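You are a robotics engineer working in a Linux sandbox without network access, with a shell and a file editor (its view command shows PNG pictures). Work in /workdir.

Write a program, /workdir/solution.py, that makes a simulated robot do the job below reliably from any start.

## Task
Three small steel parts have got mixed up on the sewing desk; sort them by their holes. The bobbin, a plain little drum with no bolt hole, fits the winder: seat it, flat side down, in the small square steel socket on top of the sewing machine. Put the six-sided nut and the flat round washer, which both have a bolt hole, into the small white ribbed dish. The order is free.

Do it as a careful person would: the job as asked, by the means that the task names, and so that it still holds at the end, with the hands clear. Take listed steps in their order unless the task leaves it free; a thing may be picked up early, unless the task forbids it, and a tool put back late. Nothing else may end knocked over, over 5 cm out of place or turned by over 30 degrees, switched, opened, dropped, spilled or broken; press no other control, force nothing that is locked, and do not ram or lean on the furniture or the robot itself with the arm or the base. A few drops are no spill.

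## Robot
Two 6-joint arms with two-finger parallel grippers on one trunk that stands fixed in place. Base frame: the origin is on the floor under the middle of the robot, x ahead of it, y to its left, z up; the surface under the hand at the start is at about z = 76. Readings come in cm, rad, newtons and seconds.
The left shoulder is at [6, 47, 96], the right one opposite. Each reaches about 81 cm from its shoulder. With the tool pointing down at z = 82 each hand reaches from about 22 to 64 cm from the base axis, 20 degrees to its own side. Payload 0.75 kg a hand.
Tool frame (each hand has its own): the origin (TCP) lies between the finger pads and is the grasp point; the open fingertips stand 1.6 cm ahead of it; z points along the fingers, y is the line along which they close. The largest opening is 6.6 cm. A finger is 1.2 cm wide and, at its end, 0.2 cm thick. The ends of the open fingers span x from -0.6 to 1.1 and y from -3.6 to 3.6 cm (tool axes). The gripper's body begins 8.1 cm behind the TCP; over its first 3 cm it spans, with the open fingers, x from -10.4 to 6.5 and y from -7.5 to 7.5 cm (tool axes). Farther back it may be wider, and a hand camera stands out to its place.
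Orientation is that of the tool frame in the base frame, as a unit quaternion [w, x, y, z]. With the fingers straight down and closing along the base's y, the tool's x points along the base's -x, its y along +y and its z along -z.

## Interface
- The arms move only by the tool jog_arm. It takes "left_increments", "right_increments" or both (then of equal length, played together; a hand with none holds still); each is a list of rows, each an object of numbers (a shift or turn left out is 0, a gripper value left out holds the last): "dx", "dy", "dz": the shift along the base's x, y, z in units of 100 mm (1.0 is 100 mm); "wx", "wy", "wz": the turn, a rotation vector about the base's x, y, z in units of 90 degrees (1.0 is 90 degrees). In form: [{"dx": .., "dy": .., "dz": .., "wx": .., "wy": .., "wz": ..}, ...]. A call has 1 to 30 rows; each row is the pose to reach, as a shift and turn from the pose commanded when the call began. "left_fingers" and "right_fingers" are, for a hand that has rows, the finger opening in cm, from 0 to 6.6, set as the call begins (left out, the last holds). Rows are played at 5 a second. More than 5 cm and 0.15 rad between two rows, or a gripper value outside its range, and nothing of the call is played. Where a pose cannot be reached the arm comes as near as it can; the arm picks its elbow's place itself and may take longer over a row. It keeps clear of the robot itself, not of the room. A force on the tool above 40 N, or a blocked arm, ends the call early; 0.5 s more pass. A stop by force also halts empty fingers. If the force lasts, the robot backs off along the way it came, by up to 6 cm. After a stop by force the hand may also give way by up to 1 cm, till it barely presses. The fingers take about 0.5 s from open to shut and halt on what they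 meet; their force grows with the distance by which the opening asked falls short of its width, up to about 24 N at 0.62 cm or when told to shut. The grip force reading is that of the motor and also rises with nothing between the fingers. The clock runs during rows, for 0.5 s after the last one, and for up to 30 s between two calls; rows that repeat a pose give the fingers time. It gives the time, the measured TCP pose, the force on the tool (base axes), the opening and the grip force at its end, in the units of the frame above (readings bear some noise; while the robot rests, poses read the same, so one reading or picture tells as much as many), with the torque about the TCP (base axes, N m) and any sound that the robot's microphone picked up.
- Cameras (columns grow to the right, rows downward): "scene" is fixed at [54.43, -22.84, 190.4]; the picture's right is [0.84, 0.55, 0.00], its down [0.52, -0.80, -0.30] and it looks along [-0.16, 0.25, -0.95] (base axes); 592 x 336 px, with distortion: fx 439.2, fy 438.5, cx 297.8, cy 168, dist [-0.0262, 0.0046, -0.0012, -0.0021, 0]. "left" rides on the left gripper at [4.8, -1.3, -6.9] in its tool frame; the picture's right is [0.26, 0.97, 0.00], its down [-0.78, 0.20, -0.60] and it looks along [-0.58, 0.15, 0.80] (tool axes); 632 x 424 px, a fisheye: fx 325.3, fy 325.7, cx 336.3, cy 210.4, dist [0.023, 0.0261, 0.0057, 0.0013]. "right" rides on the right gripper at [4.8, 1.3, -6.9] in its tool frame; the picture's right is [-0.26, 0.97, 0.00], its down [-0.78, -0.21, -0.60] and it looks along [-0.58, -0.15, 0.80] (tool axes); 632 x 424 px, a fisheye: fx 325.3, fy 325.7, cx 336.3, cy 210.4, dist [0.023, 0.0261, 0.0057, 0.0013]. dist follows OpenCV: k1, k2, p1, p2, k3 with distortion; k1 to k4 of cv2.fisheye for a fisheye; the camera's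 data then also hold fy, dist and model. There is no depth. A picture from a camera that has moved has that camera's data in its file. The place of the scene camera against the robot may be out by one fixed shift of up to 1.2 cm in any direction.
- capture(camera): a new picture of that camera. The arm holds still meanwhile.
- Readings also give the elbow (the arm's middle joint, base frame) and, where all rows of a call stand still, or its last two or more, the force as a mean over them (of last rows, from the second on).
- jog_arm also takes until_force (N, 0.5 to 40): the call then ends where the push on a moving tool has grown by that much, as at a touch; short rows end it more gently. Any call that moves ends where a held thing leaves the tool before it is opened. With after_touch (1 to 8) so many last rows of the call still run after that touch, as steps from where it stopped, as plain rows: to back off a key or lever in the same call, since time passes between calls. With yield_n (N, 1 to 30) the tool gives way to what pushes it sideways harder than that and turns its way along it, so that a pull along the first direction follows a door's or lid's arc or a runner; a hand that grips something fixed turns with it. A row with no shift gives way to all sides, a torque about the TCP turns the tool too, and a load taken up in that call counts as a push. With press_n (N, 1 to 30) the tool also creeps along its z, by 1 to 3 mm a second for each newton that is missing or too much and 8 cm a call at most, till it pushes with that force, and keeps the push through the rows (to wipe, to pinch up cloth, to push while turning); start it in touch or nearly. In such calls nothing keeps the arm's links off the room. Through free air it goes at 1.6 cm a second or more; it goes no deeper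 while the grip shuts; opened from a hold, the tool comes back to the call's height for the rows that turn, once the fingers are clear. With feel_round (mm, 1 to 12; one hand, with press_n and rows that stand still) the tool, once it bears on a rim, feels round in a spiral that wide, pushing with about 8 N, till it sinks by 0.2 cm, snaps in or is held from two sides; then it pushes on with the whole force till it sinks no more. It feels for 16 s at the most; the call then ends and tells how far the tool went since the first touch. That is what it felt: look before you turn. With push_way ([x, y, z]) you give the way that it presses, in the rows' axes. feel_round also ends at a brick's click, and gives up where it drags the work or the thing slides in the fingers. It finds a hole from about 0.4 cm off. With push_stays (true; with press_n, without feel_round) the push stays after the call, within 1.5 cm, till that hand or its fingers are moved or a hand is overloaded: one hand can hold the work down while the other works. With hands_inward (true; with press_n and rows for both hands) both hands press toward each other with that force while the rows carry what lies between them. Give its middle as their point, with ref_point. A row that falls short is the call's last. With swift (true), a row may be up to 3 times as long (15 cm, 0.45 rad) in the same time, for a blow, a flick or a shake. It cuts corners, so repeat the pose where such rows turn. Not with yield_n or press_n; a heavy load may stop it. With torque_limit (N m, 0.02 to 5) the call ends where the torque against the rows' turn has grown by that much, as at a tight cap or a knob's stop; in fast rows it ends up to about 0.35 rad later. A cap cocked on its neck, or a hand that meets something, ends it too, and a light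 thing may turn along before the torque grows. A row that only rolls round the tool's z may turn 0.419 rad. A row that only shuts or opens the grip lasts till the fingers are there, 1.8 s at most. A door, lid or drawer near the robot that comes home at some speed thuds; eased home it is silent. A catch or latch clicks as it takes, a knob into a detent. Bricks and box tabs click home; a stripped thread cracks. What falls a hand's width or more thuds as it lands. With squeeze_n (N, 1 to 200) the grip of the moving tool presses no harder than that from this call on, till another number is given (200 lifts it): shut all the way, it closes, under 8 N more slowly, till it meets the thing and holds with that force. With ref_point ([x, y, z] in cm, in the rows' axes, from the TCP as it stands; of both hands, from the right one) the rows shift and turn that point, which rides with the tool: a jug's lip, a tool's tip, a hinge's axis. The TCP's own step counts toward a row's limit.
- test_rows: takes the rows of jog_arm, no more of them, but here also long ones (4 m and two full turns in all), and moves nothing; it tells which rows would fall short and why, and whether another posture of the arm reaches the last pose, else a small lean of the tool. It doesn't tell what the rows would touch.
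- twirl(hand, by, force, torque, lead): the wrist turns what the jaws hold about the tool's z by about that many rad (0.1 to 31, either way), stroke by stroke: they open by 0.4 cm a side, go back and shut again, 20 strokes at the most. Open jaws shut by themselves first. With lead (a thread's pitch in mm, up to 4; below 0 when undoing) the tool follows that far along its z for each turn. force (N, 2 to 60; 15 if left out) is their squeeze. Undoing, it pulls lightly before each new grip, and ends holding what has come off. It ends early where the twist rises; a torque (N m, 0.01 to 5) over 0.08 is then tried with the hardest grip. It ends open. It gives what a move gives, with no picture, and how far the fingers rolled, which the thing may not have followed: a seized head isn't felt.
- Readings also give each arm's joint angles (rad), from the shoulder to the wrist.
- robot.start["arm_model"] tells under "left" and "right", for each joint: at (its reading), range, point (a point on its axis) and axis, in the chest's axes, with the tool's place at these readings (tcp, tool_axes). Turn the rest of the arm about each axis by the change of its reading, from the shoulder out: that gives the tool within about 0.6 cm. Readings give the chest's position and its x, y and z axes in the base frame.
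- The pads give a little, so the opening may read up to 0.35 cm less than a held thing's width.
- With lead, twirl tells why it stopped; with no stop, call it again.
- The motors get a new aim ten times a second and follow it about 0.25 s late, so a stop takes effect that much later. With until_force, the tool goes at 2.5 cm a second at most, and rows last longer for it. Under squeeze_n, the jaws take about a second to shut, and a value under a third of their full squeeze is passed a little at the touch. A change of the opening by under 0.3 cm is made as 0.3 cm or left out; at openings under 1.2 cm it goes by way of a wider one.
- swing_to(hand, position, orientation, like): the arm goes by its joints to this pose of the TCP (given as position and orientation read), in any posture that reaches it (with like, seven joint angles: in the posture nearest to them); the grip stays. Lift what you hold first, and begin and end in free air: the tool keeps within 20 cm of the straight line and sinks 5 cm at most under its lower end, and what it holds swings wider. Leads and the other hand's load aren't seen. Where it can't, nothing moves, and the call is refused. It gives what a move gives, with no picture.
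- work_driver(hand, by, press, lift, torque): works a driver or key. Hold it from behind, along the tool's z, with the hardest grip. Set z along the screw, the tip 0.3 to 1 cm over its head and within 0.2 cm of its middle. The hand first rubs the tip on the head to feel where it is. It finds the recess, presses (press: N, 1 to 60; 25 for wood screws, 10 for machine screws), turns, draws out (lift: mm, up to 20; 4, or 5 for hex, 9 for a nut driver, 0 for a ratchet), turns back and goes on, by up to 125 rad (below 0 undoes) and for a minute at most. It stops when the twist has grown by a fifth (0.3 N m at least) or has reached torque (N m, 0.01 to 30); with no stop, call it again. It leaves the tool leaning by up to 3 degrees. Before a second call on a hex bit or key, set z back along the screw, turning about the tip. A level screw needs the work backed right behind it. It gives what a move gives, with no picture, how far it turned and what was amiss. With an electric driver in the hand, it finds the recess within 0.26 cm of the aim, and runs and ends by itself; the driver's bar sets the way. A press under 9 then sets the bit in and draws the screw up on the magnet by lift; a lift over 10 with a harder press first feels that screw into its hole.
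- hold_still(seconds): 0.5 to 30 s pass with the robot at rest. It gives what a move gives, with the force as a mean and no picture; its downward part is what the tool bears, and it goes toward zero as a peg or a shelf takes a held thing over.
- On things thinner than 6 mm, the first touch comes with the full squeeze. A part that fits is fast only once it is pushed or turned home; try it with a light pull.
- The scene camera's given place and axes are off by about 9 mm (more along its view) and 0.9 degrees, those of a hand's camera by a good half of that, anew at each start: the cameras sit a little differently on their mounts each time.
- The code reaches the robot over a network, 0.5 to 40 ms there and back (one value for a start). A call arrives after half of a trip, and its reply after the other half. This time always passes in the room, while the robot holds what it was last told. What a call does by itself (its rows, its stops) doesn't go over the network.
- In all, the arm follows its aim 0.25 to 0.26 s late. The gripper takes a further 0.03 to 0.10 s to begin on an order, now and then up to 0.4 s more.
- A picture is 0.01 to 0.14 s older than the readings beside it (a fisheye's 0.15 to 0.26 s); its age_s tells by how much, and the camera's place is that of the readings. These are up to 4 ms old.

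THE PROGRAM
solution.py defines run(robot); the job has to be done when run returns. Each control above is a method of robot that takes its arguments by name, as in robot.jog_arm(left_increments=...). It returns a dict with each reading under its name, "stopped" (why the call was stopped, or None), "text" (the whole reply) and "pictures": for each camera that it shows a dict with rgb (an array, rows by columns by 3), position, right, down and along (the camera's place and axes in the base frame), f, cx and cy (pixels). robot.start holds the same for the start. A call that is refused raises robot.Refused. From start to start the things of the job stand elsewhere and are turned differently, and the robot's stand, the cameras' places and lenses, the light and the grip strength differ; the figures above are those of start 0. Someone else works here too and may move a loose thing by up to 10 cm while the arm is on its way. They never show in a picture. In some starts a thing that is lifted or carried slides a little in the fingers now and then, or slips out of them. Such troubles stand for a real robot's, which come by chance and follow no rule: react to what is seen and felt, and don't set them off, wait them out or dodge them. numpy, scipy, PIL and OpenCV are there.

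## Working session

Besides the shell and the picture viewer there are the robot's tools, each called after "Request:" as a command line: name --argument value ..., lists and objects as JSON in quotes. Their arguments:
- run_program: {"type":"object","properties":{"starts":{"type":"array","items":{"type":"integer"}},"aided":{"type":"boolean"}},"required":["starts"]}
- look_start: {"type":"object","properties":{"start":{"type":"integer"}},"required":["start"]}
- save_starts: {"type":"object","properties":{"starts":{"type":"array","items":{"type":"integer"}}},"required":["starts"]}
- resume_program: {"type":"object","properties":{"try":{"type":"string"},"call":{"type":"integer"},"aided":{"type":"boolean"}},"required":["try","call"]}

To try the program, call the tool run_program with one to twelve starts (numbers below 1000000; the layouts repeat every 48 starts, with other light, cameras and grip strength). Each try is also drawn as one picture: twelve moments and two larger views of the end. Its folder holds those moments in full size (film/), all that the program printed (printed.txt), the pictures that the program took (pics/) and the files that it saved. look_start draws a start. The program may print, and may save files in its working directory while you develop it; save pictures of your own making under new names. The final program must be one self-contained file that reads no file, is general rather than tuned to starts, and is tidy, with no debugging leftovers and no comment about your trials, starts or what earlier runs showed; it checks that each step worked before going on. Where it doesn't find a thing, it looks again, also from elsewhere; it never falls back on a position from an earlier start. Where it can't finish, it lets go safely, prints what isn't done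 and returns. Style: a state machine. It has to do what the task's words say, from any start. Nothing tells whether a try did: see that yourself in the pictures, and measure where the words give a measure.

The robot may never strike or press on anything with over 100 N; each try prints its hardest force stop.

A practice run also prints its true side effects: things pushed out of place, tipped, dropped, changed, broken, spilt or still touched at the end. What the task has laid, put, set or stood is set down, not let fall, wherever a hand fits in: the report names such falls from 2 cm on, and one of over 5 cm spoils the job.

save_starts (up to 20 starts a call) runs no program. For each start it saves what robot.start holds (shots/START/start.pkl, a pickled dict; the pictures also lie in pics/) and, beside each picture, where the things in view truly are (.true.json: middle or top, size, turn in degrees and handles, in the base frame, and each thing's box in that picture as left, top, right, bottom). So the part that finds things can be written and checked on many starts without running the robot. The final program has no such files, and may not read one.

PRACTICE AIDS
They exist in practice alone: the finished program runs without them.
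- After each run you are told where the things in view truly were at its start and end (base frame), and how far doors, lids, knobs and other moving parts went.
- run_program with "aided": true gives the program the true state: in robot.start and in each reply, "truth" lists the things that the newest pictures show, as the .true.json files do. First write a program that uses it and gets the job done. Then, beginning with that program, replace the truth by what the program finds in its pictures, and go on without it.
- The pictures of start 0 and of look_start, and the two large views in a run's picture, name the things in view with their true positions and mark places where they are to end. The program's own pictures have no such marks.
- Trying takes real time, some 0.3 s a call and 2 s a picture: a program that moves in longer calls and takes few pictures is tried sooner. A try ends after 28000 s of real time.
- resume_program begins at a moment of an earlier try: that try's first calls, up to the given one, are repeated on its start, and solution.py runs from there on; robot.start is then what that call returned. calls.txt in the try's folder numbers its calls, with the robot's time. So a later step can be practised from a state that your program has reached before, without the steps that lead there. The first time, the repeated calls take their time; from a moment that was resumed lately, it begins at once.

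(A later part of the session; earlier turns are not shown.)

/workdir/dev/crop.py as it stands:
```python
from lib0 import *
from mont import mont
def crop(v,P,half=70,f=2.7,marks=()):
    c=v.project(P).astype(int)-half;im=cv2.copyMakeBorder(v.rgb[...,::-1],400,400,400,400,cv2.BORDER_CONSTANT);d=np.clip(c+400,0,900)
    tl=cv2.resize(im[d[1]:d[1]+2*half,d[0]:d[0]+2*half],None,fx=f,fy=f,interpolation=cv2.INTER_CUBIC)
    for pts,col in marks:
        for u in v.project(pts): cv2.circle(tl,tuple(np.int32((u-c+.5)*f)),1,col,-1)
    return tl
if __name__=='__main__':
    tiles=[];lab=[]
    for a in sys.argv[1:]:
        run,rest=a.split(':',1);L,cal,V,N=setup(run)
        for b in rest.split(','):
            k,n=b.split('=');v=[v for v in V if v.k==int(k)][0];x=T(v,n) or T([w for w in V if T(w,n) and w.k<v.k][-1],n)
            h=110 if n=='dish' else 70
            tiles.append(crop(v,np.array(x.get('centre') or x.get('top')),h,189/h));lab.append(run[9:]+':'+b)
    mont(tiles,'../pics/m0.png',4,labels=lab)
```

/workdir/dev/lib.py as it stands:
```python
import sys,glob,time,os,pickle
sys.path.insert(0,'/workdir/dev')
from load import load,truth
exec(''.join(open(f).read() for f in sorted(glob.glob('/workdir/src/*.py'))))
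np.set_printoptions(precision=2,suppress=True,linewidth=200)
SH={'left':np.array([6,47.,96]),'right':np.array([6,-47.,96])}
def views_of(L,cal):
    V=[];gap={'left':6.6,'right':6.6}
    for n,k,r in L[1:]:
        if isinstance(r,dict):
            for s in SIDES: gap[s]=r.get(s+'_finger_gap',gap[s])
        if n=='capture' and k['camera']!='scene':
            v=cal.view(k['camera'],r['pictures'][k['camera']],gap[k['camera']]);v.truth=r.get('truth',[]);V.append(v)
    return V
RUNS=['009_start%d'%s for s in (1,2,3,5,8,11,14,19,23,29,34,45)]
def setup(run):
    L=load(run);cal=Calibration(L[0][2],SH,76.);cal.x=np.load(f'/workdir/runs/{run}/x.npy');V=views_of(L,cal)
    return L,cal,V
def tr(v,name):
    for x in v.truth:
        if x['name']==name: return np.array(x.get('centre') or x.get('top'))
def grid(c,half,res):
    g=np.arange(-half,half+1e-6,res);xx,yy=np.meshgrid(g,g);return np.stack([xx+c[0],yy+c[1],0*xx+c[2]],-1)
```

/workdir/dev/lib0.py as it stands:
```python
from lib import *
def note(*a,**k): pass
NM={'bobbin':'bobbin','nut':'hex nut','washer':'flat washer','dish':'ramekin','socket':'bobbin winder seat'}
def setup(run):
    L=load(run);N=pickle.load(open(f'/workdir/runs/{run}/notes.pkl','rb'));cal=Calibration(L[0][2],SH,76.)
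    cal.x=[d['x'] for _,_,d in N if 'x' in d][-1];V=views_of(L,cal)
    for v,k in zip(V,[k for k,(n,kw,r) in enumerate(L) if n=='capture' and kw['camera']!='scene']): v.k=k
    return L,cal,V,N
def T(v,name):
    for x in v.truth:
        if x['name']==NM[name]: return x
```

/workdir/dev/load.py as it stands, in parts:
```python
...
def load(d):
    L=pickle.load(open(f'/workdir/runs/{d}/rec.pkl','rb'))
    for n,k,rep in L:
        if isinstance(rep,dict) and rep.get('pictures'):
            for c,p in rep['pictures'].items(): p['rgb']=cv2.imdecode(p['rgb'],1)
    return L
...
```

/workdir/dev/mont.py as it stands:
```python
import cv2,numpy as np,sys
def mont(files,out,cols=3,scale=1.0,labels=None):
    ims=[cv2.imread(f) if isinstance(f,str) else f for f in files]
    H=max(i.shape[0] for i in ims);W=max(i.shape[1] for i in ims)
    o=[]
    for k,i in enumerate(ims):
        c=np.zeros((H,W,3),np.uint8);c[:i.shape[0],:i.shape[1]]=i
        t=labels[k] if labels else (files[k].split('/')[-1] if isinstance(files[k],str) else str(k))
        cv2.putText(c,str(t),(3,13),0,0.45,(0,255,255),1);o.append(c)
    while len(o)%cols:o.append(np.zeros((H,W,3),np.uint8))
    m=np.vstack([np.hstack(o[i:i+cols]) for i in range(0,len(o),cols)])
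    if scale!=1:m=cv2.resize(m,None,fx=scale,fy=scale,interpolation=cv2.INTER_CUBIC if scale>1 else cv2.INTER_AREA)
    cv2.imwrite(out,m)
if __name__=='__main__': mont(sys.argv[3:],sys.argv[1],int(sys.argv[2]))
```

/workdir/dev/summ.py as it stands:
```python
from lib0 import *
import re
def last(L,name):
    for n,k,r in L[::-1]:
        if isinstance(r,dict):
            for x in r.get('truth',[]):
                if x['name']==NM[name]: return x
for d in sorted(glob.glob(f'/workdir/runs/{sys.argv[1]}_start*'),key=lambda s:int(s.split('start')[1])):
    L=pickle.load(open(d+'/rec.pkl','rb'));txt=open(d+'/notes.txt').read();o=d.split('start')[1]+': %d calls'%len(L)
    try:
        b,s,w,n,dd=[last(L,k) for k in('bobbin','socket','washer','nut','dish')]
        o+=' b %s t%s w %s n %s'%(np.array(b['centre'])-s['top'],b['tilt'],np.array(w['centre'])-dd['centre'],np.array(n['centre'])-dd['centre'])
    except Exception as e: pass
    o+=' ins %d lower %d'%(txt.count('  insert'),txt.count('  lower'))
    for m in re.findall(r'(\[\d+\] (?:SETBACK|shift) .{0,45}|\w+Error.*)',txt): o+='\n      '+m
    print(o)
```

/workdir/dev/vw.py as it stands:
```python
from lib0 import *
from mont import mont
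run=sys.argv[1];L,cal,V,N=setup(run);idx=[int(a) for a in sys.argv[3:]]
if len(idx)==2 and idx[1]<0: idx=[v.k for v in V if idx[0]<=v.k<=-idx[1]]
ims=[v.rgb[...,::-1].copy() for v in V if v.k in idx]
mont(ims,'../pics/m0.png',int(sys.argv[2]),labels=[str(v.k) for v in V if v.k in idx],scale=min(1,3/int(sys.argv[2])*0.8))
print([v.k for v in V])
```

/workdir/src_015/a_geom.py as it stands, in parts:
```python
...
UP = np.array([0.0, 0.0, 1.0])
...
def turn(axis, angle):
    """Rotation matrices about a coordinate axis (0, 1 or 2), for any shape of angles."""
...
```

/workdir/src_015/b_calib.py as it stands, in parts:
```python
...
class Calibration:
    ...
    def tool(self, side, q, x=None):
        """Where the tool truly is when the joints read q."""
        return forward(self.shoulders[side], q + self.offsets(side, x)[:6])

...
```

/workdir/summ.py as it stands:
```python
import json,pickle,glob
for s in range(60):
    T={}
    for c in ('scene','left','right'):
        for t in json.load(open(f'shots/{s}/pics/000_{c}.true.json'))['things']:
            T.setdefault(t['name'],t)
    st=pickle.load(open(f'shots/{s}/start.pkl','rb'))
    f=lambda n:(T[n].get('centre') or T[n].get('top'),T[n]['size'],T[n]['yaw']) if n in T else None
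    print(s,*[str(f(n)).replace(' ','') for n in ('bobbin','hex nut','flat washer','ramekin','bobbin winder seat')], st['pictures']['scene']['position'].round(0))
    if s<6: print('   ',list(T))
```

Request:
run_program --starts '[0,5,7,39,1,23,15,40]' --aided true

```text
start 0: the program ran to its end; ended at 284 s after 143 calls; force stops 0; side effects: none; picture: runs/016_start0/film.png
truly, at the start (base frame, cm): bobbin middle [35.4, 12.0, 76.6], turned -113.0 degrees; bobbin winder seat top [52.2, 8.0, 102.0], turned -90.0 degrees; hex nut middle [35.1, 3.8, 76.4], turned -91.0 degrees; ramekin middle [48.8, -13.0, 78.3], turned 109.0 degrees; flat washer middle [44.1, -2.0, 76.1], turned 94.0 degrees; sewing machine run button middle [48.8, 33.0, 93.0], slid to -0.0 (shut 0.0, open 0.3); thread spool middle [38.0, 50.0, 78.2], turned -90.0 degrees; flat battery middle [38.0, -34.0, 76.7], turned -90.0 degrees; flat battery middle [38.0, -30.0, 76.7], turned -82.0 degrees; battery charger middle [52.0, -45.0, 77.7], turned -90.0 degrees
truly, at the end (base frame, cm): bobbin middle [52.2, 7.8, 102.6], turned 104.0 degrees; bobbin winder seat top [52.2, 8.0, 102.0], turned -90.0 degrees; hex nut middle [49.8, -14.4, 77.3], turned -158.0 degrees; ramekin middle [48.8, -13.0, 78.3], turned 109.0 degrees; flat washer middle [48.8, -12.4, 76.9], turned 102.0 degrees; thread spool middle [38.0, 50.0, 78.2], turned -90.0 degrees; flat battery middle [38.0, -34.0, 76.7], turned -90.0 degrees; flat battery middle [38.0, -30.0, 76.7], turned -82.0 degrees
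truly, parts that move: sewing machine run button slides from 0 (shut) to 3 (open) mm: -0 at the start, -0 to -0 on the way, -0 at the end; sewing machine stitch dial turns from 0 (shut) to 180 (open) degrees: 0 at the start, 0 to 0 on the way, 0 at the end; sewing machine winder lever slides from 0 (shut) to 12 (open) mm: 0 at the start, 0 to 0 on the way, 0 at the end; sewing machine handwheel turns from 0 (shut) to 360 (open) degrees: 0 at the start, 0 to 0 on the way, -0 at the end; sewing machine power switch slides from 0 (shut) to 12 (open) mm: -0 at the start, -0 to -0 on the way, -0 at the end

start 5: the program ran to its end; ended at 295 s after 153 calls; force stops 0; side effects: none; picture: runs/016_start5/film.png
truly, at the start (base frame, cm): bobbin middle [22.1, 3.2, 76.6], turned -56.0 degrees; bobbin winder seat top [47.2, 8.0, 102.0], turned -90.0 degrees; hex nut middle [26.0, -2.8, 76.4], turned -18.0 degrees; ramekin middle [47.3, -11.6, 78.3], turned 29.0 degrees; flat washer middle [25.5, -13.1, 76.1], turned 163.0 degrees; sewing machine run button middle [43.8, 33.0, 93.0], slid to -0.0 (shut 0.0, open 0.3); sewing machine winder lever middle [50.9, 4.5, 102.7], slid to 0.0 (shut 0.0, open 1.2); sewing machine handwheel middle [49.0, 0.8, 96.0], turned to 0.0 degrees (shut 0.0, open 360.0); thread spool middle [33.0, 50.0, 78.2], turned -90.0 degrees; sewing machine stitch dial middle [42.0, 7.5, 92.0], turned to 0.0 degrees (shut 0.0, open 180.0); sewing machine middle [49.0, 20.0, 91.5], turned -90.0 degrees
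truly, at the end (base frame, cm): bobbin middle [47.2, 8.0, 102.6], turned 3.0 degrees; bobbin winder seat top [47.2, 8.0, 102.0], turned -90.0 degrees; hex nut middle [48.3, -12.3, 77.2], turned -56.0 degrees; ramekin middle [47.3, -11.6, 78.3], turned 29.0 degrees; flat washer middle [46.8, -10.3, 76.9], turned -82.0 degrees; sewing machine run button middle [43.9, 33.0, 93.0], slid to -0.0 (shut 0.0, open 0.3); thread spool middle [33.0, 50.0, 78.2], turned -90.0 degrees; flat battery middle [33.0, -34.0, 76.7], turned -90.0 degrees; battery charger middle [47.0, -45.0, 77.7], turned -90.0 degrees; flat battery middle [33.0, -30.0, 76.7], turned -82.0 degrees; sewing machine middle [49.0, 20.0, 91.5], turned -90.0 degrees
truly, parts that move: sewing machine run button slides from 0 (shut) to 3 (open) mm: -0 at the start, -0 to -0 on the way, -0 at the end; sewing machine winder lever slides from 0 (shut) to 12 (open) mm: 0 at the start, 0 to 0 on the way, 0 at the end; sewing machine handwheel turns from 0 (shut) to 360 (open) degrees: 0 at the start, 0 to 0 on the way, -0 at the end; sewing machine stitch dial turns from 0 (shut) to 180 (open) degrees: 0 at the start, 0 to 0 on the way, 0 at the end; sewing machine power switch slides from 0 (shut) to 12 (open) mm: -0 at the start, -0 to -0 on the way, -0 at the end

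start 7: the program ran to its end; ended at 286 s after 137 calls; force stops 0; side effects: none; picture: runs/016_start7/film.png
truly, at the start (base frame, cm): bobbin middle [42.5, -5.1, 76.6], turned 155.0 degrees; bobbin winder seat top [52.2, 8.0, 102.0], turned -90.0 degrees; hex nut middle [26.9, -5.7, 76.4], turned -4.0 degrees; ramekin middle [50.5, -9.1, 78.3], turned -77.0 degrees; flat washer middle [36.2, -24.4, 76.1], turned 133.0 degrees; sewing machine run button middle [48.8, 33.0, 93.0], slid to -0.0 (shut 0.0, open 0.3); thread spool middle [38.0, 50.0, 78.2], turned -90.0 degrees; sewing machine winder lever middle [55.9, 4.5, 102.7], slid to 0.0 (shut 0.0, open 1.2); sewing machine handwheel middle [54.0, 0.8, 96.0], turned to 0.0 degrees (shut 0.0, open 360.0); sewing machine stitch dial middle [47.0, 7.5, 92.0], turned to 0.0 degrees (shut 0.0, open 180.0)
truly, at the end (base frame, cm): bobbin middle [52.2, 7.9, 102.6], turned 109.0 degrees; bobbin winder seat top [52.2, 8.0, 102.0], turned -90.0 degrees; hex nut middle [49.8, -9.4, 77.4], turned 27.0 degrees; ramekin middle [50.3, -9.2, 78.3], turned -76.0 degrees; flat washer middle [50.5, -7.9, 76.9], turned 58.0 degrees; thread spool middle [38.0, 50.0, 78.2], turned -90.0 degrees; flat battery middle [38.0, -34.0, 76.7], turned -90.0 degrees; flat battery middle [38.0, -30.0, 76.7], turned -82.0 degrees
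truly, parts that move: sewing machine run button slides from 0 (shut) to 3 (open) mm: -0 at the start, -0 to -0 on the way, -0 at the end; sewing machine winder lever slides from 0 (shut) to 12 (open) mm: 0 at the start, 0 to 0 on the way, 0 at the end; sewing machine handwheel turns from 0 (shut) to 360 (open) degrees: 0 at the start, 0 to 0 on the way, 0 at the end; sewing machine stitch dial turns from 0 (shut) to 180 (open) degrees: 0 at the start, 0 to 0 on the way, 0 at the end; sewing machine power switch slides from 0 (shut) to 12 (open) mm: -0 at the start, -0 to -0 on the way, -0 at the end

start 39: the program ran to its end; ended at 288 s after 146 calls; force stops 0; side effects: none; picture: runs/016_start39/film.png
truly, at the start (base frame, cm): bobbin middle [32.4, 12.8, 76.6], turned -33.0 degrees; bobbin winder seat top [57.2, 8.0, 102.0], turned -90.0 degrees; hex nut middle [32.2, -2.3, 76.4], turned 89.0 degrees; ramekin middle [57.9, -19.9, 78.3], turned -150.0 degrees; flat washer middle [38.9, -24.1, 76.1], turned -57.0 degrees; sewing machine run button middle [53.8, 33.0, 93.0], slid to -0.0 (shut 0.0, open 0.3); thread spool middle [43.0, 50.0, 78.2], turned -90.0 degrees; flat battery middle [43.0, -34.0, 76.7], turned -90.0 degrees; flat battery middle [43.0, -30.0, 76.7], turned -82.0 degrees
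truly, at the end (base frame, cm): bobbin middle [57.2, 7.8, 102.6], turned 41.0 degrees; bobbin winder seat top [57.2, 8.0, 102.0], turned -90.0 degrees; hex nut middle [57.4, -20.5, 77.2], turned 77.0 degrees; ramekin middle [58.1, -20.2, 78.3], turned -156.0 degrees; flat washer middle [60.0, -19.7, 76.9], turned -66.0 degrees; sewing machine run button middle [53.9, 33.0, 93.0], slid to -0.0 (shut 0.0, open 0.3); thread spool middle [43.0, 50.0, 78.2], turned -90.0 degrees; flat battery middle [43.0, -34.0, 76.7], turned -90.0 degrees
truly, parts that move: sewing machine run button slides from 0 (shut) to 3 (open) mm: -0 at the start, -0 to -0 on the way, -0 at the end; sewing machine stitch dial turns from 0 (shut) to 180 (open) degrees: 0 at the start, 0 to 0 on the way, 0 at the end; sewing machine winder lever slides from 0 (shut) to 12 (open) mm: 0 at the start, 0 to 0 on the way, 0 at the end; sewing machine handwheel turns from 0 (shut) to 360 (open) degrees: 0 at the start, 0 to 0 on the way, -0 at the end; sewing machine power switch slides from 0 (shut) to 12 (open) mm: -0 at the start, -0 to -0 on the way, -0 at the end

start 1: the program ran to its end; ended at 435 s after 249 calls; force stops 6, the hardest at 57 N; side effects: none; picture: runs/016_start1/film.png
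truly, at the start (base frame, cm): bobbin middle [26.4, 10.4, 76.6], turned -14.0 degrees; bobbin winder seat top [52.2, 8.0, 102.0], turned -90.0 degrees; hex nut middle [31.5, -4.8, 76.4], turned -129.0 degrees; ramekin middle [49.0, -16.7, 78.3], turned 84.0 degrees; flat washer middle [27.8, -17.1, 76.1], turned 47.0 degrees; sewing machine run button middle [48.8, 33.0, 93.0], slid to -0.0 (shut 0.0, open 0.3); thread spool middle [38.0, 50.0, 78.2], turned -90.0 degrees; flat battery middle [38.0, -34.0, 76.7], turned -90.0 degrees; flat battery middle [38.0, -30.0, 76.7], turned -82.0 degrees; battery charger middle [52.0, -45.0, 77.7], turned -90.0 degrees
truly, at the end (base frame, cm): bobbin middle [52.2, 7.9, 102.6], turned 50.0 degrees; bobbin winder seat top [52.2, 8.0, 102.0], turned -90.0 degrees; hex nut middle [48.9, -17.5, 77.4], turned -143.0 degrees; ramekin middle [49.0, -16.7, 78.3], turned 84.0 degrees; flat washer middle [49.5, -15.8, 76.9], turned -52.0 degrees; sewing machine run button middle [48.8, 33.0, 93.0], slid to -0.0 (shut 0.0, open 0.3); thread spool middle [38.0, 50.0, 78.2], turned -90.0 degrees; flat battery middle [38.0, -34.0, 76.7], turned -90.0 degrees; flat battery middle [38.0, -30.0, 76.7], turned -82.0 degrees
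truly, parts that move: sewing machine run button slides from 0 (shut) to 3 (open) mm: -0 at the start, -0 to -0 on the way, -0 at the end; sewing machine stitch dial turns from 0 (shut) to 180 (open) degrees: 0 at the start, 0 to 0 on the way, 0 at the end; sewing machine winder lever slides from 0 (shut) to 12 (open) mm: 0 at the start, 0 to 0 on the way, 0 at the end; sewing machine handwheel turns from 0 (shut) to 360 (open) degrees: 0 at the start, 0 to 0 on the way, 0 at the end; sewing machine power switch slides from 0 (shut) to 12 (open) mm: -0 at the start, -0 to -0 on the way, -0 at the end

start 23: the program ran to its end; ended at 210 s after 114 calls; force stops 0; side effects: stray nut is still touched; picture: runs/016_start23/film.png
truly, at the start (base frame, cm): bobbin middle [32.8, 17.1, 76.6], turned 138.0 degrees; bobbin winder seat top [47.2, 13.0, 102.0], turned -90.0 degrees; hex nut middle [31.0, 5.1, 76.4], turned -115.0 degrees; ramekin middle [48.1, -0.9, 78.3], turned -66.0 degrees; flat washer middle [36.0, -13.9, 76.1], turned -2.0 degrees; sewing machine run button middle [43.8, 38.0, 93.0], slid to -0.0 (shut 0.0, open 0.3); thread spool middle [33.0, 55.0, 78.2], turned -90.0 degrees; sewing machine middle [49.0, 25.0, 91.5], turned -90.0 degrees; battery charger middle [47.0, -40.0, 77.7], turned -90.0 degrees; flat battery middle [33.0, -29.0, 76.7], turned -90.0 degrees; sewing machine stitch dial middle [42.0, 12.5, 92.0], turned to 0.0 degrees (shut 0.0, open 180.0); blunt pencil middle [35.5, -66.5, 76.4], turned -86.0 degrees; sewing machine winder lever middle [50.9, 9.5, 102.7], slid to 0.0 (shut 0.0, open 1.2); flat battery middle [33.0, -25.0, 76.7], turned -82.0 degrees
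truly, at the end (base frame, cm): bobbin middle [32.8, 17.1, 76.6], turned 138.0 degrees; bobbin winder seat top [47.2, 13.0, 102.0], turned -90.0 degrees; hex nut middle [44.6, -6.3, 104.3], turned 134.0 degrees; ramekin middle [47.9, -1.1, 78.3], turned -66.0 degrees; flat washer middle [48.2, -0.4, 76.9], turned -78.0 degrees; sewing machine handwheel middle [49.0, 5.8, 96.0], turned to 0.0 degrees (shut 0.0, open 360.0); sewing machine winder lever middle [50.9, 9.5, 102.7], slid to 0.0 (shut 0.0, open 1.2); sewing machine stitch dial middle [42.0, 12.5, 92.0], turned to 0.0 degrees (shut 0.0, open 180.0); sewing machine run button middle [43.8, 38.0, 93.0], slid to -0.0 (shut 0.0, open 0.3); rubber stamp middle [57.0, -13.0, 79.4], turned -90.0 degrees; sewing machine power switch middle [40.2, 11.0, 79.2], slid to -0.0 (shut 0.0, open 1.2); sewing machine middle [49.0, 25.0, 91.5], turned -90.0 degrees; flat battery middle [33.0, -25.0, 76.7], turned -82.0 degrees; flat battery middle [33.0, -29.0, 76.7], turned -90.0 degrees; thread spool middle [33.0, 55.0, 78.2], turned -90.0 degrees; ink pad middle [65.0, -23.0, 76.6], turned -90.0 degrees
truly, parts that move: sewing machine run button slides from 0 (shut) to 3 (open) mm: -0 at the start, -0 to -0 on the way, -0 at the end; sewing machine stitch dial turns from 0 (shut) to 180 (open) degrees: 0 at the start, 0 to 0 on the way, 0 at the end; sewing machine winder lever slides from 0 (shut) to 12 (open) mm: 0 at the start, 0 to 0 on the way, 0 at the end; sewing machine handwheel turns from 0 (shut) to 360 (open) degrees: 0 at the start, 0 to 0 on the way, 0 at the end; sewing machine power switch slides from 0 (shut) to 12 (open) mm: -0 at the start, -0 to -0 on the way, -0 at the end
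Not done: nut, bobbin

start 15: the program ran to its end; ended at 279 s after 133 calls; force stops 0; side effects: none; picture: runs/016_start15/film.png
truly, at the start (base frame, cm): bobbin middle [40.5, 11.3, 76.6], turned 73.0 degrees; bobbin winder seat top [57.2, 8.0, 102.0], turned -90.0 degrees; hex nut middle [45.4, 8.2, 76.4], turned 71.0 degrees; ramekin middle [45.4, -12.8, 78.3], turned 113.0 degrees; flat washer middle [52.3, -22.2, 76.1], turned -94.0 degrees; thread spool middle [43.0, 50.0, 78.2], turned -90.0 degrees; flat battery middle [43.0, -34.0, 76.7], turned -90.0 degrees; flat battery middle [43.0, -30.0, 76.7], turned -82.0 degrees
truly, at the end (base frame, cm): bobbin middle [57.2, 7.8, 102.6], turned 72.0 degrees; bobbin winder seat top [57.2, 8.0, 102.0], turned -90.0 degrees; hex nut middle [46.1, -12.7, 77.4], turned 7.0 degrees; ramekin middle [45.4, -12.8, 78.3], turned 113.0 degrees; flat washer middle [44.2, -12.3, 76.9], turned -104.0 degrees; thread spool middle [43.0, 50.0, 78.2], turned -90.0 degrees; flat battery middle [43.0, -34.0, 76.7], turned -90.0 degrees
truly, parts that move: sewing machine run button slides from 0 (shut) to 3 (open) mm: -0 at the start, -0 to -0 on the way, -0 at the end; sewing machine stitch dial turns from 0 (shut) to 180 (open) degrees: 0 at the start, 0 to 0 on the way, 0 at the end; sewing machine winder lever slides from 0 (shut) to 12 (open) mm: 0 at the start, 0 to 0 on the way, 0 at the end; sewing machine handwheel turns from 0 (shut) to 360 (open) degrees: 0 at the start, 0 to 0 on the way, -0 at the end; sewing machine power switch slides from 0 (shut) to 12 (open) mm: -0 at the start, -0 to -0 on the way, -0 at the end

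start 40: the program ran to its end; ended at 314 s after 162 calls; force stops 2, the hardest at 43 N; side effects: none; picture: runs/016_start40/film.png
truly, at the start (base frame, cm): bobbin middle [36.1, -32.5, 76.6], turned 43.0 degrees; bobbin winder seat top [49.6, -31.2, 102.0], turned -135.0 degrees; hex nut middle [39.3, -27.6, 76.4], turned -91.0 degrees; ramekin middle [29.8, -48.9, 78.3], turned -94.0 degrees; flat washer middle [28.4, -36.8, 76.1], turned -27.0 degrees; rubber stamp middle [38.2, -56.6, 79.4], turned -135.0 degrees; battery charger middle [12.0, -68.6, 77.7], turned -135.0 degrees; sewing machine handwheel middle [45.8, -37.6, 96.0], turned to 0.0 degrees (shut 0.0, open 360.0); ink pad middle [36.8, -69.3, 76.6], turned -135.0 degrees; sewing machine stitch dial middle [45.6, -27.9, 92.0], turned to 0.0 degrees (shut 0.0, open 180.0); sewing machine power switch middle [43.3, -27.7, 79.2], slid to -0.0 (shut 0.0, open 1.2); sewing machine winder lever middle [49.8, -36.3, 102.7], slid to 0.0 (shut 0.0, open 1.2); craft chest right top drawer middle [36.9, 76.5, 86.6], slid to 0.0 (shut 0.0, open 21.8); shed key middle [41.0, 73.5, 96.1], turned -105.0 degrees; coin middle [29.3, 83.8, 96.1], turned -115.0 degrees; craft chest right sixth drawer middle [36.9, 76.5, 74.3], slid to 0.0 (shut 0.0, open 21.8)
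truly, at the end (base frame, cm): bobbin middle [49.5, -31.4, 102.6], turned 160.0 degrees; bobbin winder seat top [49.6, -31.2, 102.0], turned -135.0 degrees; hex nut middle [36.9, -47.3, 77.2], turned -121.0 degrees; ramekin middle [36.1, -45.6, 78.3], turned -96.0 degrees; flat washer middle [35.1, -45.1, 76.9], turned -43.0 degrees; sewing machine winder lever middle [49.8, -36.3, 102.7], slid to 0.0 (shut 0.0, open 1.2); sewing machine handwheel middle [45.8, -37.6, 96.0], turned to 0.0 degrees (shut 0.0, open 360.0); sewing machine stitch dial middle [45.6, -27.9, 92.0], turned to 0.0 degrees (shut 0.0, open 180.0); shed key middle [41.0, 73.5, 96.1], turned -105.0 degrees; rubber stamp middle [38.2, -56.6, 79.4], turned -135.0 degrees; craft chest right top drawer middle [36.9, 76.5, 86.6], slid to 0.0 (shut 0.0, open 21.8); sewing machine power switch middle [43.3, -27.7, 79.2], slid to -0.0 (shut 0.0, open 1.2); sewing machine middle [59.4, -24.0, 91.5], turned -135.0 degrees
truly, parts that move: sewing machine handwheel turns from 0 (shut) to 360 (open) degrees: 0 at the start, 0 to 0 on the way, 0 at the end; sewing machine stitch dial turns from 0 (shut) to 180 (open) degrees: 0 at the start, 0 to 0 on the way, 0 at the end; sewing machine power switch slides from 0 (shut) to 12 (open) mm: -0 at the start, -0 to -0 on the way, -0 at the end; sewing machine winder lever slides from 0 (shut) to 12 (open) mm: 0 at the start, 0 to 0 on the way, 0 at the end; craft chest right top drawer slides from 0 (shut) to 218 (open) mm: 0 at the start, 0 to 0 on the way, 0 at the end; craft chest right sixth drawer slides from 0 (shut) to 218 (open) mm: 0 at the start, 0 to 0 on the way, 0 at the end; sewing machine run button slides from 0 (shut) to 3 (open) mm: -0 at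 the start, -0 to -0 on the way, -0 at the end
```

```bash
cd /workdir/dev && python summ.py 016 | cut -c1-170; sed -n '/nut \[/,$p' ../runs/016_start23/notes.txt | grep -v "==" | cut -c1-120 | head -24
```

```text
0: 144 calls b [ 0.  -0.2  0.6] t0 w [ 0.   0.6 -1.4] n [ 1.  -1.4 -1. ] ins 16 lower 12
1: 250 calls b [ 0.  -0.1  0.6] t0 w [ 0.5  0.9 -1.4] n [-0.1 -0.8 -0.9] ins 28 lower 42
      [49] SETBACK the right arm was stopped (stopped in row 1 (
      [65] SETBACK the right arm was stopped (stopped in row 1 (
      [81] SETBACK the right arm was stopped (stopped in row 1 (
      [98] SETBACK the right arm was stopped (stopped in row 1 (
      [114] SETBACK the right arm was stopped (stopped in row 1 (
      [130] SETBACK the right arm was stopped (stopped in row 1 (
5: 154 calls b [0.  0.  0.6] t0 w [-0.5  1.3 -1.4] n [ 1.  -0.7 -1.1] ins 9 lower 19
      [52] SETBACK the right arm was stopped (stopped in row 17 
7: 138 calls b [ 0.  -0.1  0.6] t0 w [ 0.2  1.3 -1.4] n [-0.5 -0.2 -0.9] ins 8 lower 14
15: 134 calls b [ 0.  -0.2  0.6] t0 w [-1.2  0.5 -1.4] n [ 0.7  0.1 -0.9] ins 9 lower 10
23: 115 calls b [-14.4   4.1 -25.4] t0 w [ 0.3  0.7 -1.4] n [-3.3 -5.2 26. ] ins 0 lower 13
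      [83] SETBACK the dish is not where it was
      [90] SETBACK the dish is not in sight
      [94] SETBACK the dish is not in sight
      [98] SETBACK the dish is not in sight
      [102] SETBACK the dish is not in sight
      [106] SETBACK the dish is not in sight
      [110] SETBACK the dish is not in sight
      [114] SETBACK the dish is not in sight
39: 147 calls b [ 0.  -0.2  0.6] t0 w [ 1.9  0.5 -1.4] n [-0.7 -0.3 -1.1] ins 22 lower 11
40: 163 calls b [-0.1 -0.2  0.6] t0 w [-1.   0.5 -1.4] n [ 0.8 -1.7 -1.1] ins 10 lower 17
      [48] shift the right arm was stopped (stopped in row 3 (
      [53] SETBACK the dish is not where it was
      [55] SETBACK the right arm was stopped (stopped in row 9 (
      [71] shift the right arm was stopped (stopped in row 3 (
      [102] SETBACK the dish is not where it was
[64] nut [  inf 11.08]
[67] refit nut [ 0.09 -0.05  0.    0.03] 0.97
[69] refit nut [ 0.02 -0.01  0.    0.  ] 0.98
[71]   lower 0.50 [0.11 0.08 0.93] 0.00
[72]   lower 0.50 [0.07 0.22 0.66] 0.00
[73]   lower 0.06 [-0.07 -0.02  0.27] 0.00
[74]   lower 0.27 [-0.04  0.    0.22] 0.22
[75]   lower 0.22 [-0.04  0.02  0.12] 0.34
[76]   lower 0.12 [-0.06 -0.01  0.01] 0.35
[76] down [-0.06 -0.01  0.01] lean -15
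[78] gap 1.61 [-0.08  0.06  0.03]
[81] refit dish [-0.16 -0.21  0.   -0.  ] 0.97
[82] at [-0.04 -0.01  0.01] lean -30
[83] refit dish [-0.   -0.02 -0.    0.  ] 0.00
[83] SETBACK the dish is not where it was
[90] SETBACK the dish is not in sight
[94] SETBACK the dish is not in sight
[98] SETBACK the dish is not in sight
[102] SETBACK the dish is not in sight
[106] SETBACK the dish is not in sight
[110] SETBACK the dish is not in sight
[114] SETBACK the dish is not in sight
```

```bash
cd /workdir/dev && sed -n '/bobbin \[/,$p' ../runs/016_start1/notes.txt | grep -v "==" | cut -c1-100 | awk 'NR<45 || NR%4==0' | head -75
```

```text
[181] bobbin [6.36  inf]
[190] socket [-0.2   0.22 -0.04  0.  ] 1.24
[192] refit bobbin [-0.16  0.1   0.    0.  ] 0.94
[196] refit bobbin [-0.05  0.02 -0.   -0.  ] 0.83
[198] refit bobbin [-0.03 -0.07 -0.    0.  ] 0.86
[198] joint fit [0.06 0.06 0.02 0.  ]
[200]   lower 0.50 [-0.13  0.02  0.62] 0.00
[201]   lower 0.50 [-0.21  0.12  0.04] 0.00
[202]   lower 0.00 [-0.25  0.15 -0.08] 0.00
[203]   lower 0.00 [-0.04 -0.03 -0.08] 0.00
[203] down [-0.04 -0.03 -0.08] lean 40
[205] gap 1.94 [-0.04 -0.03 -0.08]
[210] seat q [-31.23  30.71  54.32 -31.28  65.37  45.21] lean 40
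[210]   insert [-0.03 -0.46  2.12] 0.00 0 F25
[211]   insert [ 0.14 -0.51  1.97] 0.00 0 F10
[212]   insert [ 0.03 -0.44  0.96] 0.00 0 F18
[213]   insert [ 0.02 -0.35  0.79] 0.00 0 F25
[214]   insert [ 0.02 -0.28  0.77] 0.00 0 F29
[215]   insert [-0.09 -0.22  0.8 ] 0.03 0 F28
[216]   insert [0.18 0.15 0.7 ] 0.00 0 F25
[217]   insert [0.18 0.15 0.7 ] 0.00 0 F20
[218]   insert [0.14 0.17 0.76] 0.06 0 F28
[219]   insert [0.13 0.11 0.75] 0.05 0 F24
[220]   insert [-0.12 -0.18  0.72] 0.02 0 F17
[221]   insert [-0.12 -0.18  0.72] 0.02 0 F13
[222]   insert [-0.12 -0.18  0.72] 0.02 0 F2
[223]   insert [-0.16 -0.16  0.71] 0.00 0 F6
[224]   insert [-0.12 -0.06  0.69] 0.00 0 F12
[225]   insert [-0.12  0.    0.67] 0.00 0 F19
[226]   insert [-0.04 -0.05  0.94] 0.27 0 F21
[227]   insert [-0.03 -0.05  0.94] 0.67 1 F10
[228]   insert [-0.03 -0.05  0.94] 0.67 2 F14
[229]   insert [ 0.05 -0.1   1.14] 0.87 2 F26
[230]   insert [ 0.35 -0.01  1.17] 0.90 2 F27
[231]   insert [ 0.35 -0.01  1.17] 0.90 2 F9
[232]   insert [ 0.35 -0.01  1.17] 0.90 2 F7
[233]   insert [ 0.29 -0.1   1.08] 0.80 2 F14
[234]   insert [ 0.29 -0.1   1.08] 0.80 3 F14
[235]   insert [ 0.26 -0.09  0.85] 0.57 4 F23
[236]   insert [ 0.23 -0.07  0.72] 0.45 4 F28
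[237]   insert [-0.09  0.08  0.35] 0.08 4 F21
```

```bash
cd /workdir/dev && sed -n '1,30p' ../runs/016_start1/notes.txt | cut -c1-150; python - <<'E'
from lib0 import *
L=load('016_start1')
for k in range(42,51):
    n,kw,r=L[k]
    if n=='jog_arm': print(k,r['right_position'],r['right_force'],r['right_finger_gap'],r['stopped'])
L=load('016_start40')
for k in range(44,56):
    n,kw,r=L[k]
    if n=='jog_arm': print(k,r['right_position'],r['right_force'],r['right_finger_gap'],r['stopped'])
E
python vw.py 016_start23 4 60 -98
```

```text
[0] == survey
[36] agreed 10148 votes 4.7 machine [ 52.5    8.   101.87   0.  ] {'nut', 'bobbin', 'washer', 'dish'}
[36] == choose
[36] washer [inf 7.4]
[36] == approach
[39] refit washer [ 0.12  0.12 -0.   -0.  ] 1.00
[41] refit washer [ 0.07 -0.04 -0.    0.  ] 1.00
[41] == grasp
[43]   lower 0.50 [-0.07 -0.04  0.79] 0.00
[44]   lower 0.50 [-0.08 -0.01  0.23] 0.00
[45]   lower 0.30 [-0.11 -0.05  0.08] 0.15
[46]   lower 0.30 [-0.01 -0.03  0.1 ] 0.47
[47]   lower 0.30 [-0.01 -0.03  0.1 ] 0.77
[47] down [-0.01 -0.03  0.1 ] lean -5
[49] SETBACK the right arm was stopped (stopped in row 1 (right hand): the force on the tool passed its limit at 44 N (the readings are from after the
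[49] == recover
[52] == choose
[52] washer [ inf 6.15]
[52] == approach
[55] refit washer [-0.34  0.22  0.   -0.  ] 1.00
[57] refit washer [ 0.02 -0.03 -0.   -0.  ] 0.99
[57] == grasp
[59]   lower 0.50 [-0.13 -0.    0.63] 0.00
[60]   lower 0.50 [-0.06 -0.03  0.11] 0.00
[61]   lower 0.30 [-0.04 -0.01  0.1 ] 0.30
[62]   lower 0.30 [0.   0.05 0.1 ] 0.60
[63]   lower 0.30 [0.03 0.09 0.1 ] 0.90
[63] down [0.03 0.09 0.1 ] lean -0
[65] SETBACK the right arm was stopped (stopped in row 1 (right hand): the force on the tool passed its limit at 40 N (the readings are from after the
[65] == recover
42 [28.35, -17.5, 78.78] [1.8, 1.3, 5.2] 4.6 None
43 [28.29, -17.57, 78.34] [1.7, 1.0, 5.7] 4.6 None
44 [28.28, -17.53, 77.76] [-0.1, -0.4, 5.8] 4.6 None
45 [28.3, -17.54, 77.65] [-2.6, -2.4, 10.1] 4.56 None
46 [28.31, -17.53, 77.64] [-6.1, -6.3, 18.9] 4.54 None
47 [28.32, -17.52, 77.64] [-8.4, -13.1, 25.2] 4.54 None
48 [28.31, -17.53, 77.66] [-4.8, -5.2, 0.6] 3.35 stopped in row 1 (right hand): the force on the tool passed its limit at 44 N (the readings are from after the stop); the commanded pose is now the measured one
50 [28.33, -17.52, 78.78] [1.0, 2.5, -9.7] 3.35 None
44 [28.59, -36.36, 77.77] [2.9, 0.7, 7.5] 4.6 None
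45 [28.58, -36.34, 77.51] [0.3, -0.1, 14.8] 4.6 None
46 [28.6, -36.34, 77.5] [-2.8, -1.0, 30.2] 4.64 None
47 [28.6, -36.33, 77.5] [-1.1, 0.1, 4.3] 4.6 stopped in row 3 (right hand): the force on the tool passed its limit at 40 N (the readings are from after the stop); the commanded pose is now the measured one
49 [28.57, -36.32, 77.51] [-0.9, 0.0, 0.3] 2.69 None
50 [28.57, -36.32, 77.51] [-2.1, 1.3, 0.2] 2.69 None
52 [30.16, -48.77, 85.0] [-12.3, 0.3, 2.2] 2.69 None
54 [28.93, -46.91, 92.57] [-3.0, -1.7, -0.9] 0.0 stopped in row 9 (right hand): the held thing left the tool; the commanded pose is now the measured one
[4, 6, 8, 10, 12, 14, 16, 18, 21, 23, 25, 27, 29, 31, 33, 35, 39, 41, 52, 54, 56, 59, 64, 67, 69, 79, 81, 83, 87, 90, 92, 94, 96, 98, 100, 102, 104, 106, 108, 110, 112, 114]
```

View /workdir/pics/m0.png

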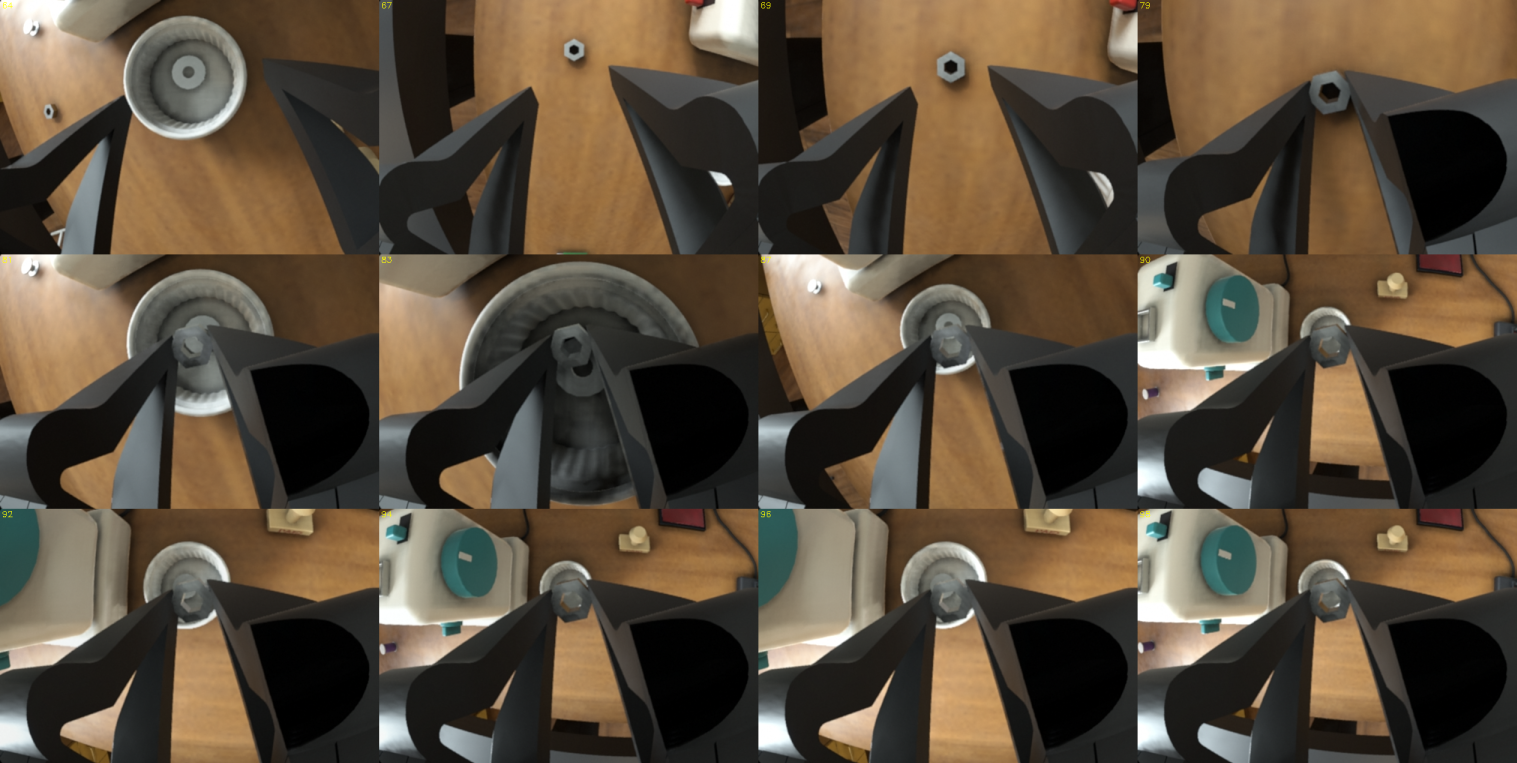

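```bash
cd /workdir/dev && cat > t23.py <<'E'
from lib0 import *
import re
for d in sorted(glob.glob('/workdir/runs/01[56]_start*')):
    L=pickle.load(open(d+'/rec.pkl','rb'));o='';part=None;n=0
    for line in open(d+'/notes.txt'):
        m=re.match(r'\[(\d+)\] refit (\w+)',line)
        if m: part=m[2]
        m=re.match(r'\[(\d+)\]   lower (\S+) \[(.*)\] (\S+)',line)
        if m and part=='washer':
            r=L[int(m[1])][2];s='right';o+=' %.2f/%.0f/%s'%(float(m[3].split()[2]),r[s+'_force'][2],('%.1f'%float(m[4]))[1:] if float(m[4])<1 else m[4])
            if abs(r[s+'_finger_gap']-4.6)>.015: o+='*'
        m=re.match(r'\[(\d+)\] gap (\S+) \[(.*)\]',line)
        if m and part=='washer' and n<2: print(d[14:],o[-130:],'| gap',m[2],m[3].split()[2],'F',L[int(m[1])][2]['right_force'][2]);n+=1
        if 'down' in line and 0 or '== grasp' in line: o=''
E
python t23.py; sed -n '45,75p' ../runs/016_start40/notes.txt | grep -v lower | cut -c1-110 | head -5; python vw.py 016_start40 3 41 53 58 60 102 104
```

```text
015_start0  0.76/4/.0 0.40/5/.0 0.14/3/.0 0.15/5/.3* 0.12/9/.6* | gap 2.66 0.14 F 6.2
015_start0  0.93/5/.0* 0.32/4/.0* 0.22/9/.2* 0.22/13/.5* | gap 2.66 0.13 F 12.8
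015_start1  0.78/6/.0 0.25/6/.0 0.06/10/.1 0.06/18/.4* 0.06/26/.7* | gap 2.82 0.06 F 23.9
015_start15  0.66/5/.0 0.09/7/.0 0.09/8/.0 0.09/7/.0 0.06/11/.3 0.04/16/.6 | gap 2.78 0.04 F 13.0
015_start23  0.86/6/.0 0.32/6/.0 0.09/5/.0 0.09/5/.0 0.12/6/.0 0.02/10/.2* 0.12/17/.6* | gap 2.88 0.07 F 12.5
015_start3  0.55/6/.0 0.08/6/.0 -0.06/9/.2 -0.06/12/.5 | gap 2.84 0.01 F 16.0
015_start39  0.64/6/.0 0.07/6/.0 0.07/6/.0 0.07/7/.0 0.10/9/.0 0.06/16/.3 0.06/23/.6 | gap 2.86 0.12 F 16.3
015_start5  0.75/5/.0 0.15/5/.0 -0.01/12/.1* 0.03/10/.2* 0.03/16/.5* | gap 2.64 0.02 F 17.1
015_start5  1.03/5/.0* 0.71/4/.0* 0.30/3/.0* 0.30/4/.3* 0.20/8/.5* | gap 2.84 0.2 F 7.5
015_start7  0.74/6/.0 0.22/6/.0 0.11/11/.2 0.07/18/.5* 0.07/26/.8* | gap 2.84 0.07 F 27.1
016_start0  0.64/4/.0 0.26/4/.0 0.15/8/.2* 0.16/11/.5* 0.17/14/.8* | gap 2.66 0.14 F 9.1
016_start1  0.68/6/.0 0.23/7/.0 0.12/10/.2* 0.12/18/.5* 0.08/24/.8* | gap 2.66 0.07 F 23.5
016_start15  0.59/5/.0 0.07/5/.0 0.07/7/.3* 0.07/11/.6* 0.07/16/.9* | gap 2.84 0.07 F 15.5
016_start23  0.77/5/.0 0.51/5/.0 0.26/4/.0 0.35/3/.1 0.03/6/.1* 0.06/10/.5* 0.10/14/.8* | gap 2.69 0.05 F 12.6
016_start39  0.61/6/.0 0.04/6/.0 0.04/12/.3 0.04/18/.6 0.04/26/.9 | gap 2.86 0.11 F 21.2
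016_start40  0.88/9/.0 0.32/8/.0 0.11/15/.1 0.11/30/.4* 0.11/2/.7 | gap 2.69 0.1 F 0.2
016_start40  0.78/8/.0 0.32/8/.0 0.06/13/.1 0.06/29/.4* 0.05/3/.7 0.05/11/.9* | gap 2.65 0.05 F 14.9
016_start5  0.72/4/.0 0.15/4/.0 0.03/10/.2* 0.07/17/.5* 0.07/23/.8* | gap 2.64 0.04 F 20.3
016_start5  0.62/5/.0 0.07/7/.0* 0.10/8/.0* 0.12/6/.1* 0.15/11/.4* 0.10/15/.6* 0.10/17/.9* | gap 2.8 0.08 F 14.2
016_start7  0.72/6/.0 0.20/5/.0 0.12/12/.2* 0.05/19/.5* 0.04/26/.8* | gap 2.66 0.1 F 25.2
[78] at [0.14 0.02 0.04] lean -10
[79] refit dish [ 0.02 -0.02  0.   -0.  ] 0.96
[86] == choose
[86] nut [ inf 6.99]
[86] == approach
[4, 6, 8, 10, 12, 14, 16, 18, 21, 23, 25, 27, 29, 31, 33, 35, 39, 41, 51, 53, 59, 62, 64, 75, 77, 79, 81, 86, 90, 92, 98, 100, 102, 106, 108, 110, 112, 117, 119, 121, 123, 126, 129, 131, 139, 142, 144, 154, 156, 161]
```

View /workdir/pics/m0.png

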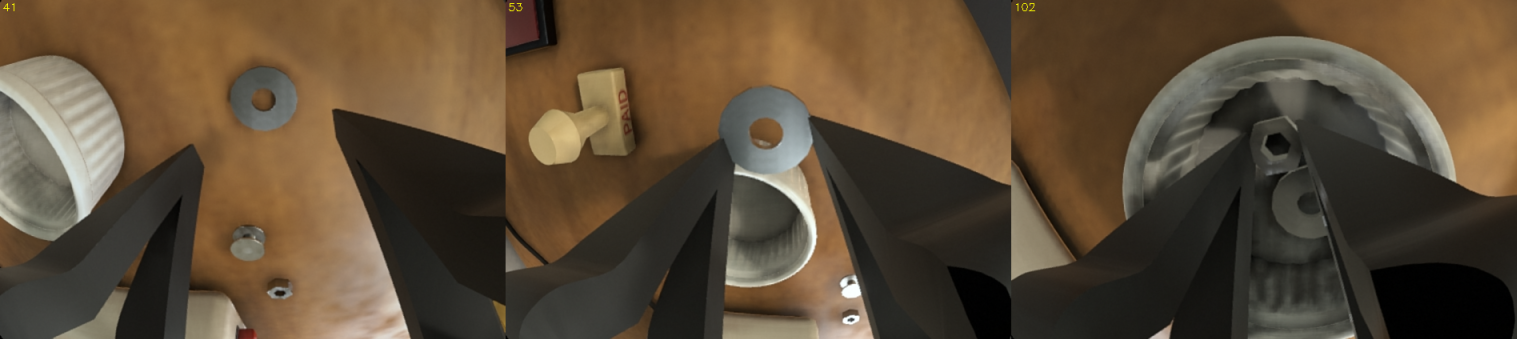

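```bash
cd /workdir/dev && cat > terr.py <<'E'
from lib0 import *
for d in sorted(glob.glob(f'/workdir/runs/{sys.argv[1]}_start*'),key=lambda s:int(s.split('start')[1])):
    run=d[14:];L,cal,V,N=setup(run)
    so=[(k,x['socket']) for k,_,x in N if 'socket' in x]
    if not so: continue
    k0,so=so[-1];k1,held=[(k,x['held']) for k,_,x in N if 'held' in x][-1]
    S=[T(v,'socket') for v in V if T(v,'socket')][-1]['top'];o='%s held %s'%(run[9:],held[[0,2]])
    for v in V:
        if v.k>k1 and v.gap<2.2 and T(v,'bobbin'):
            tcp,ax=cal.tool(v.side,v.q);b=T(v,'bobbin');pred=tcp+ax@held+.6*UP-so[:3];true=np.array(b['centre'])-S
            o+=' | %d h%.1f e%s t%d'%(v.k,true[2]-.6,(true-pred)@turn(2,so[3]),b['tilt'])
    print(o)
E
python terr.py 016; python - <<'E'
from lib0 import *
from crop import crop
from mont import mont
tl=[];lab=[]
for s in (0,1,5,7,15,23,39,40):
    L,cal,V,N=setup('016_start%d'%s)
    ks=[k for k,_,d in N if d.get('state')=='choose']
    for v in V:
        if v.k in ks and T(v,'dish') and v.gap>6 and v.k>45:
            c=np.array(T(v,'dish')['centre'])
            if np.linalg.norm(v.position-c)<27: tl.append(crop(v,c,110,1.6));lab.append('%d:%d'%(s,v.k))
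mont(tl,'../pics/m0.png',4,labels=lab)
E
```

```text
0 held [1.11 1.58] | 114 h3.2 e[-0.07 -0.22 -0.02] t1 | 116 h2.0 e[-0.05 -0.21 -0.04] t1 | 132 h0.3 e[-0.11 -0.2   0.03] t5 | 135 h-0.0 e[-0.09 -0.27 -0.29] t0
1 held [1.08 1.73] | 208 h3.1 e[ 0.08 -0.11 -0.11] t1 | 210 h2.0 e[ 0.17 -0.12 -0.13] t0 | 238 h0.2 e[ 0.09 -0.16 -0.18] t0 | 241 h-0.0 e[ 0.11 -0.18 -0.48] t0
5 held [1.07 1.92] | 133 h3.6 e[-0.   -0.09  0.07] t1 | 135 h2.0 e[-0.03 -0.12 -0.01] t1 | 144 h0.2 e[ 0.02 -0.18  0.08] t11
7 held [1.19 1.89] | 117 h3.6 e[-0.08  0.01 -0.02] t1 | 119 h2.0 e[-0.01 -0.01 -0.03] t0 | 127 h0.2 e[-0.05 -0.04  0.02] t1
15 held [1.23 1.75] | 112 h3.1 e[-0.25  0.03  0.07] t0 | 114 h2.2 e[-0.22  0.05  0.08] t0 | 123 h0.2 e[-0.13 -0.03  0.06] t15
39 held [1.23 1.56] | 112 h3.1 e[-0.05 -0.25  0.06] t1 | 114 h2.2 e[-0.07 -0.24  0.07] t1 | 136 h0.3 e[-0.03 -0.34  0.23] t17
40 held [0.12 2.04] | 142 h3.8 e[0.17 0.11 0.06] t0 | 144 h2.2 e[0.25 0.09 0.02] t1 | 154 h0.4 e[0.24 0.14 0.04] t1
```

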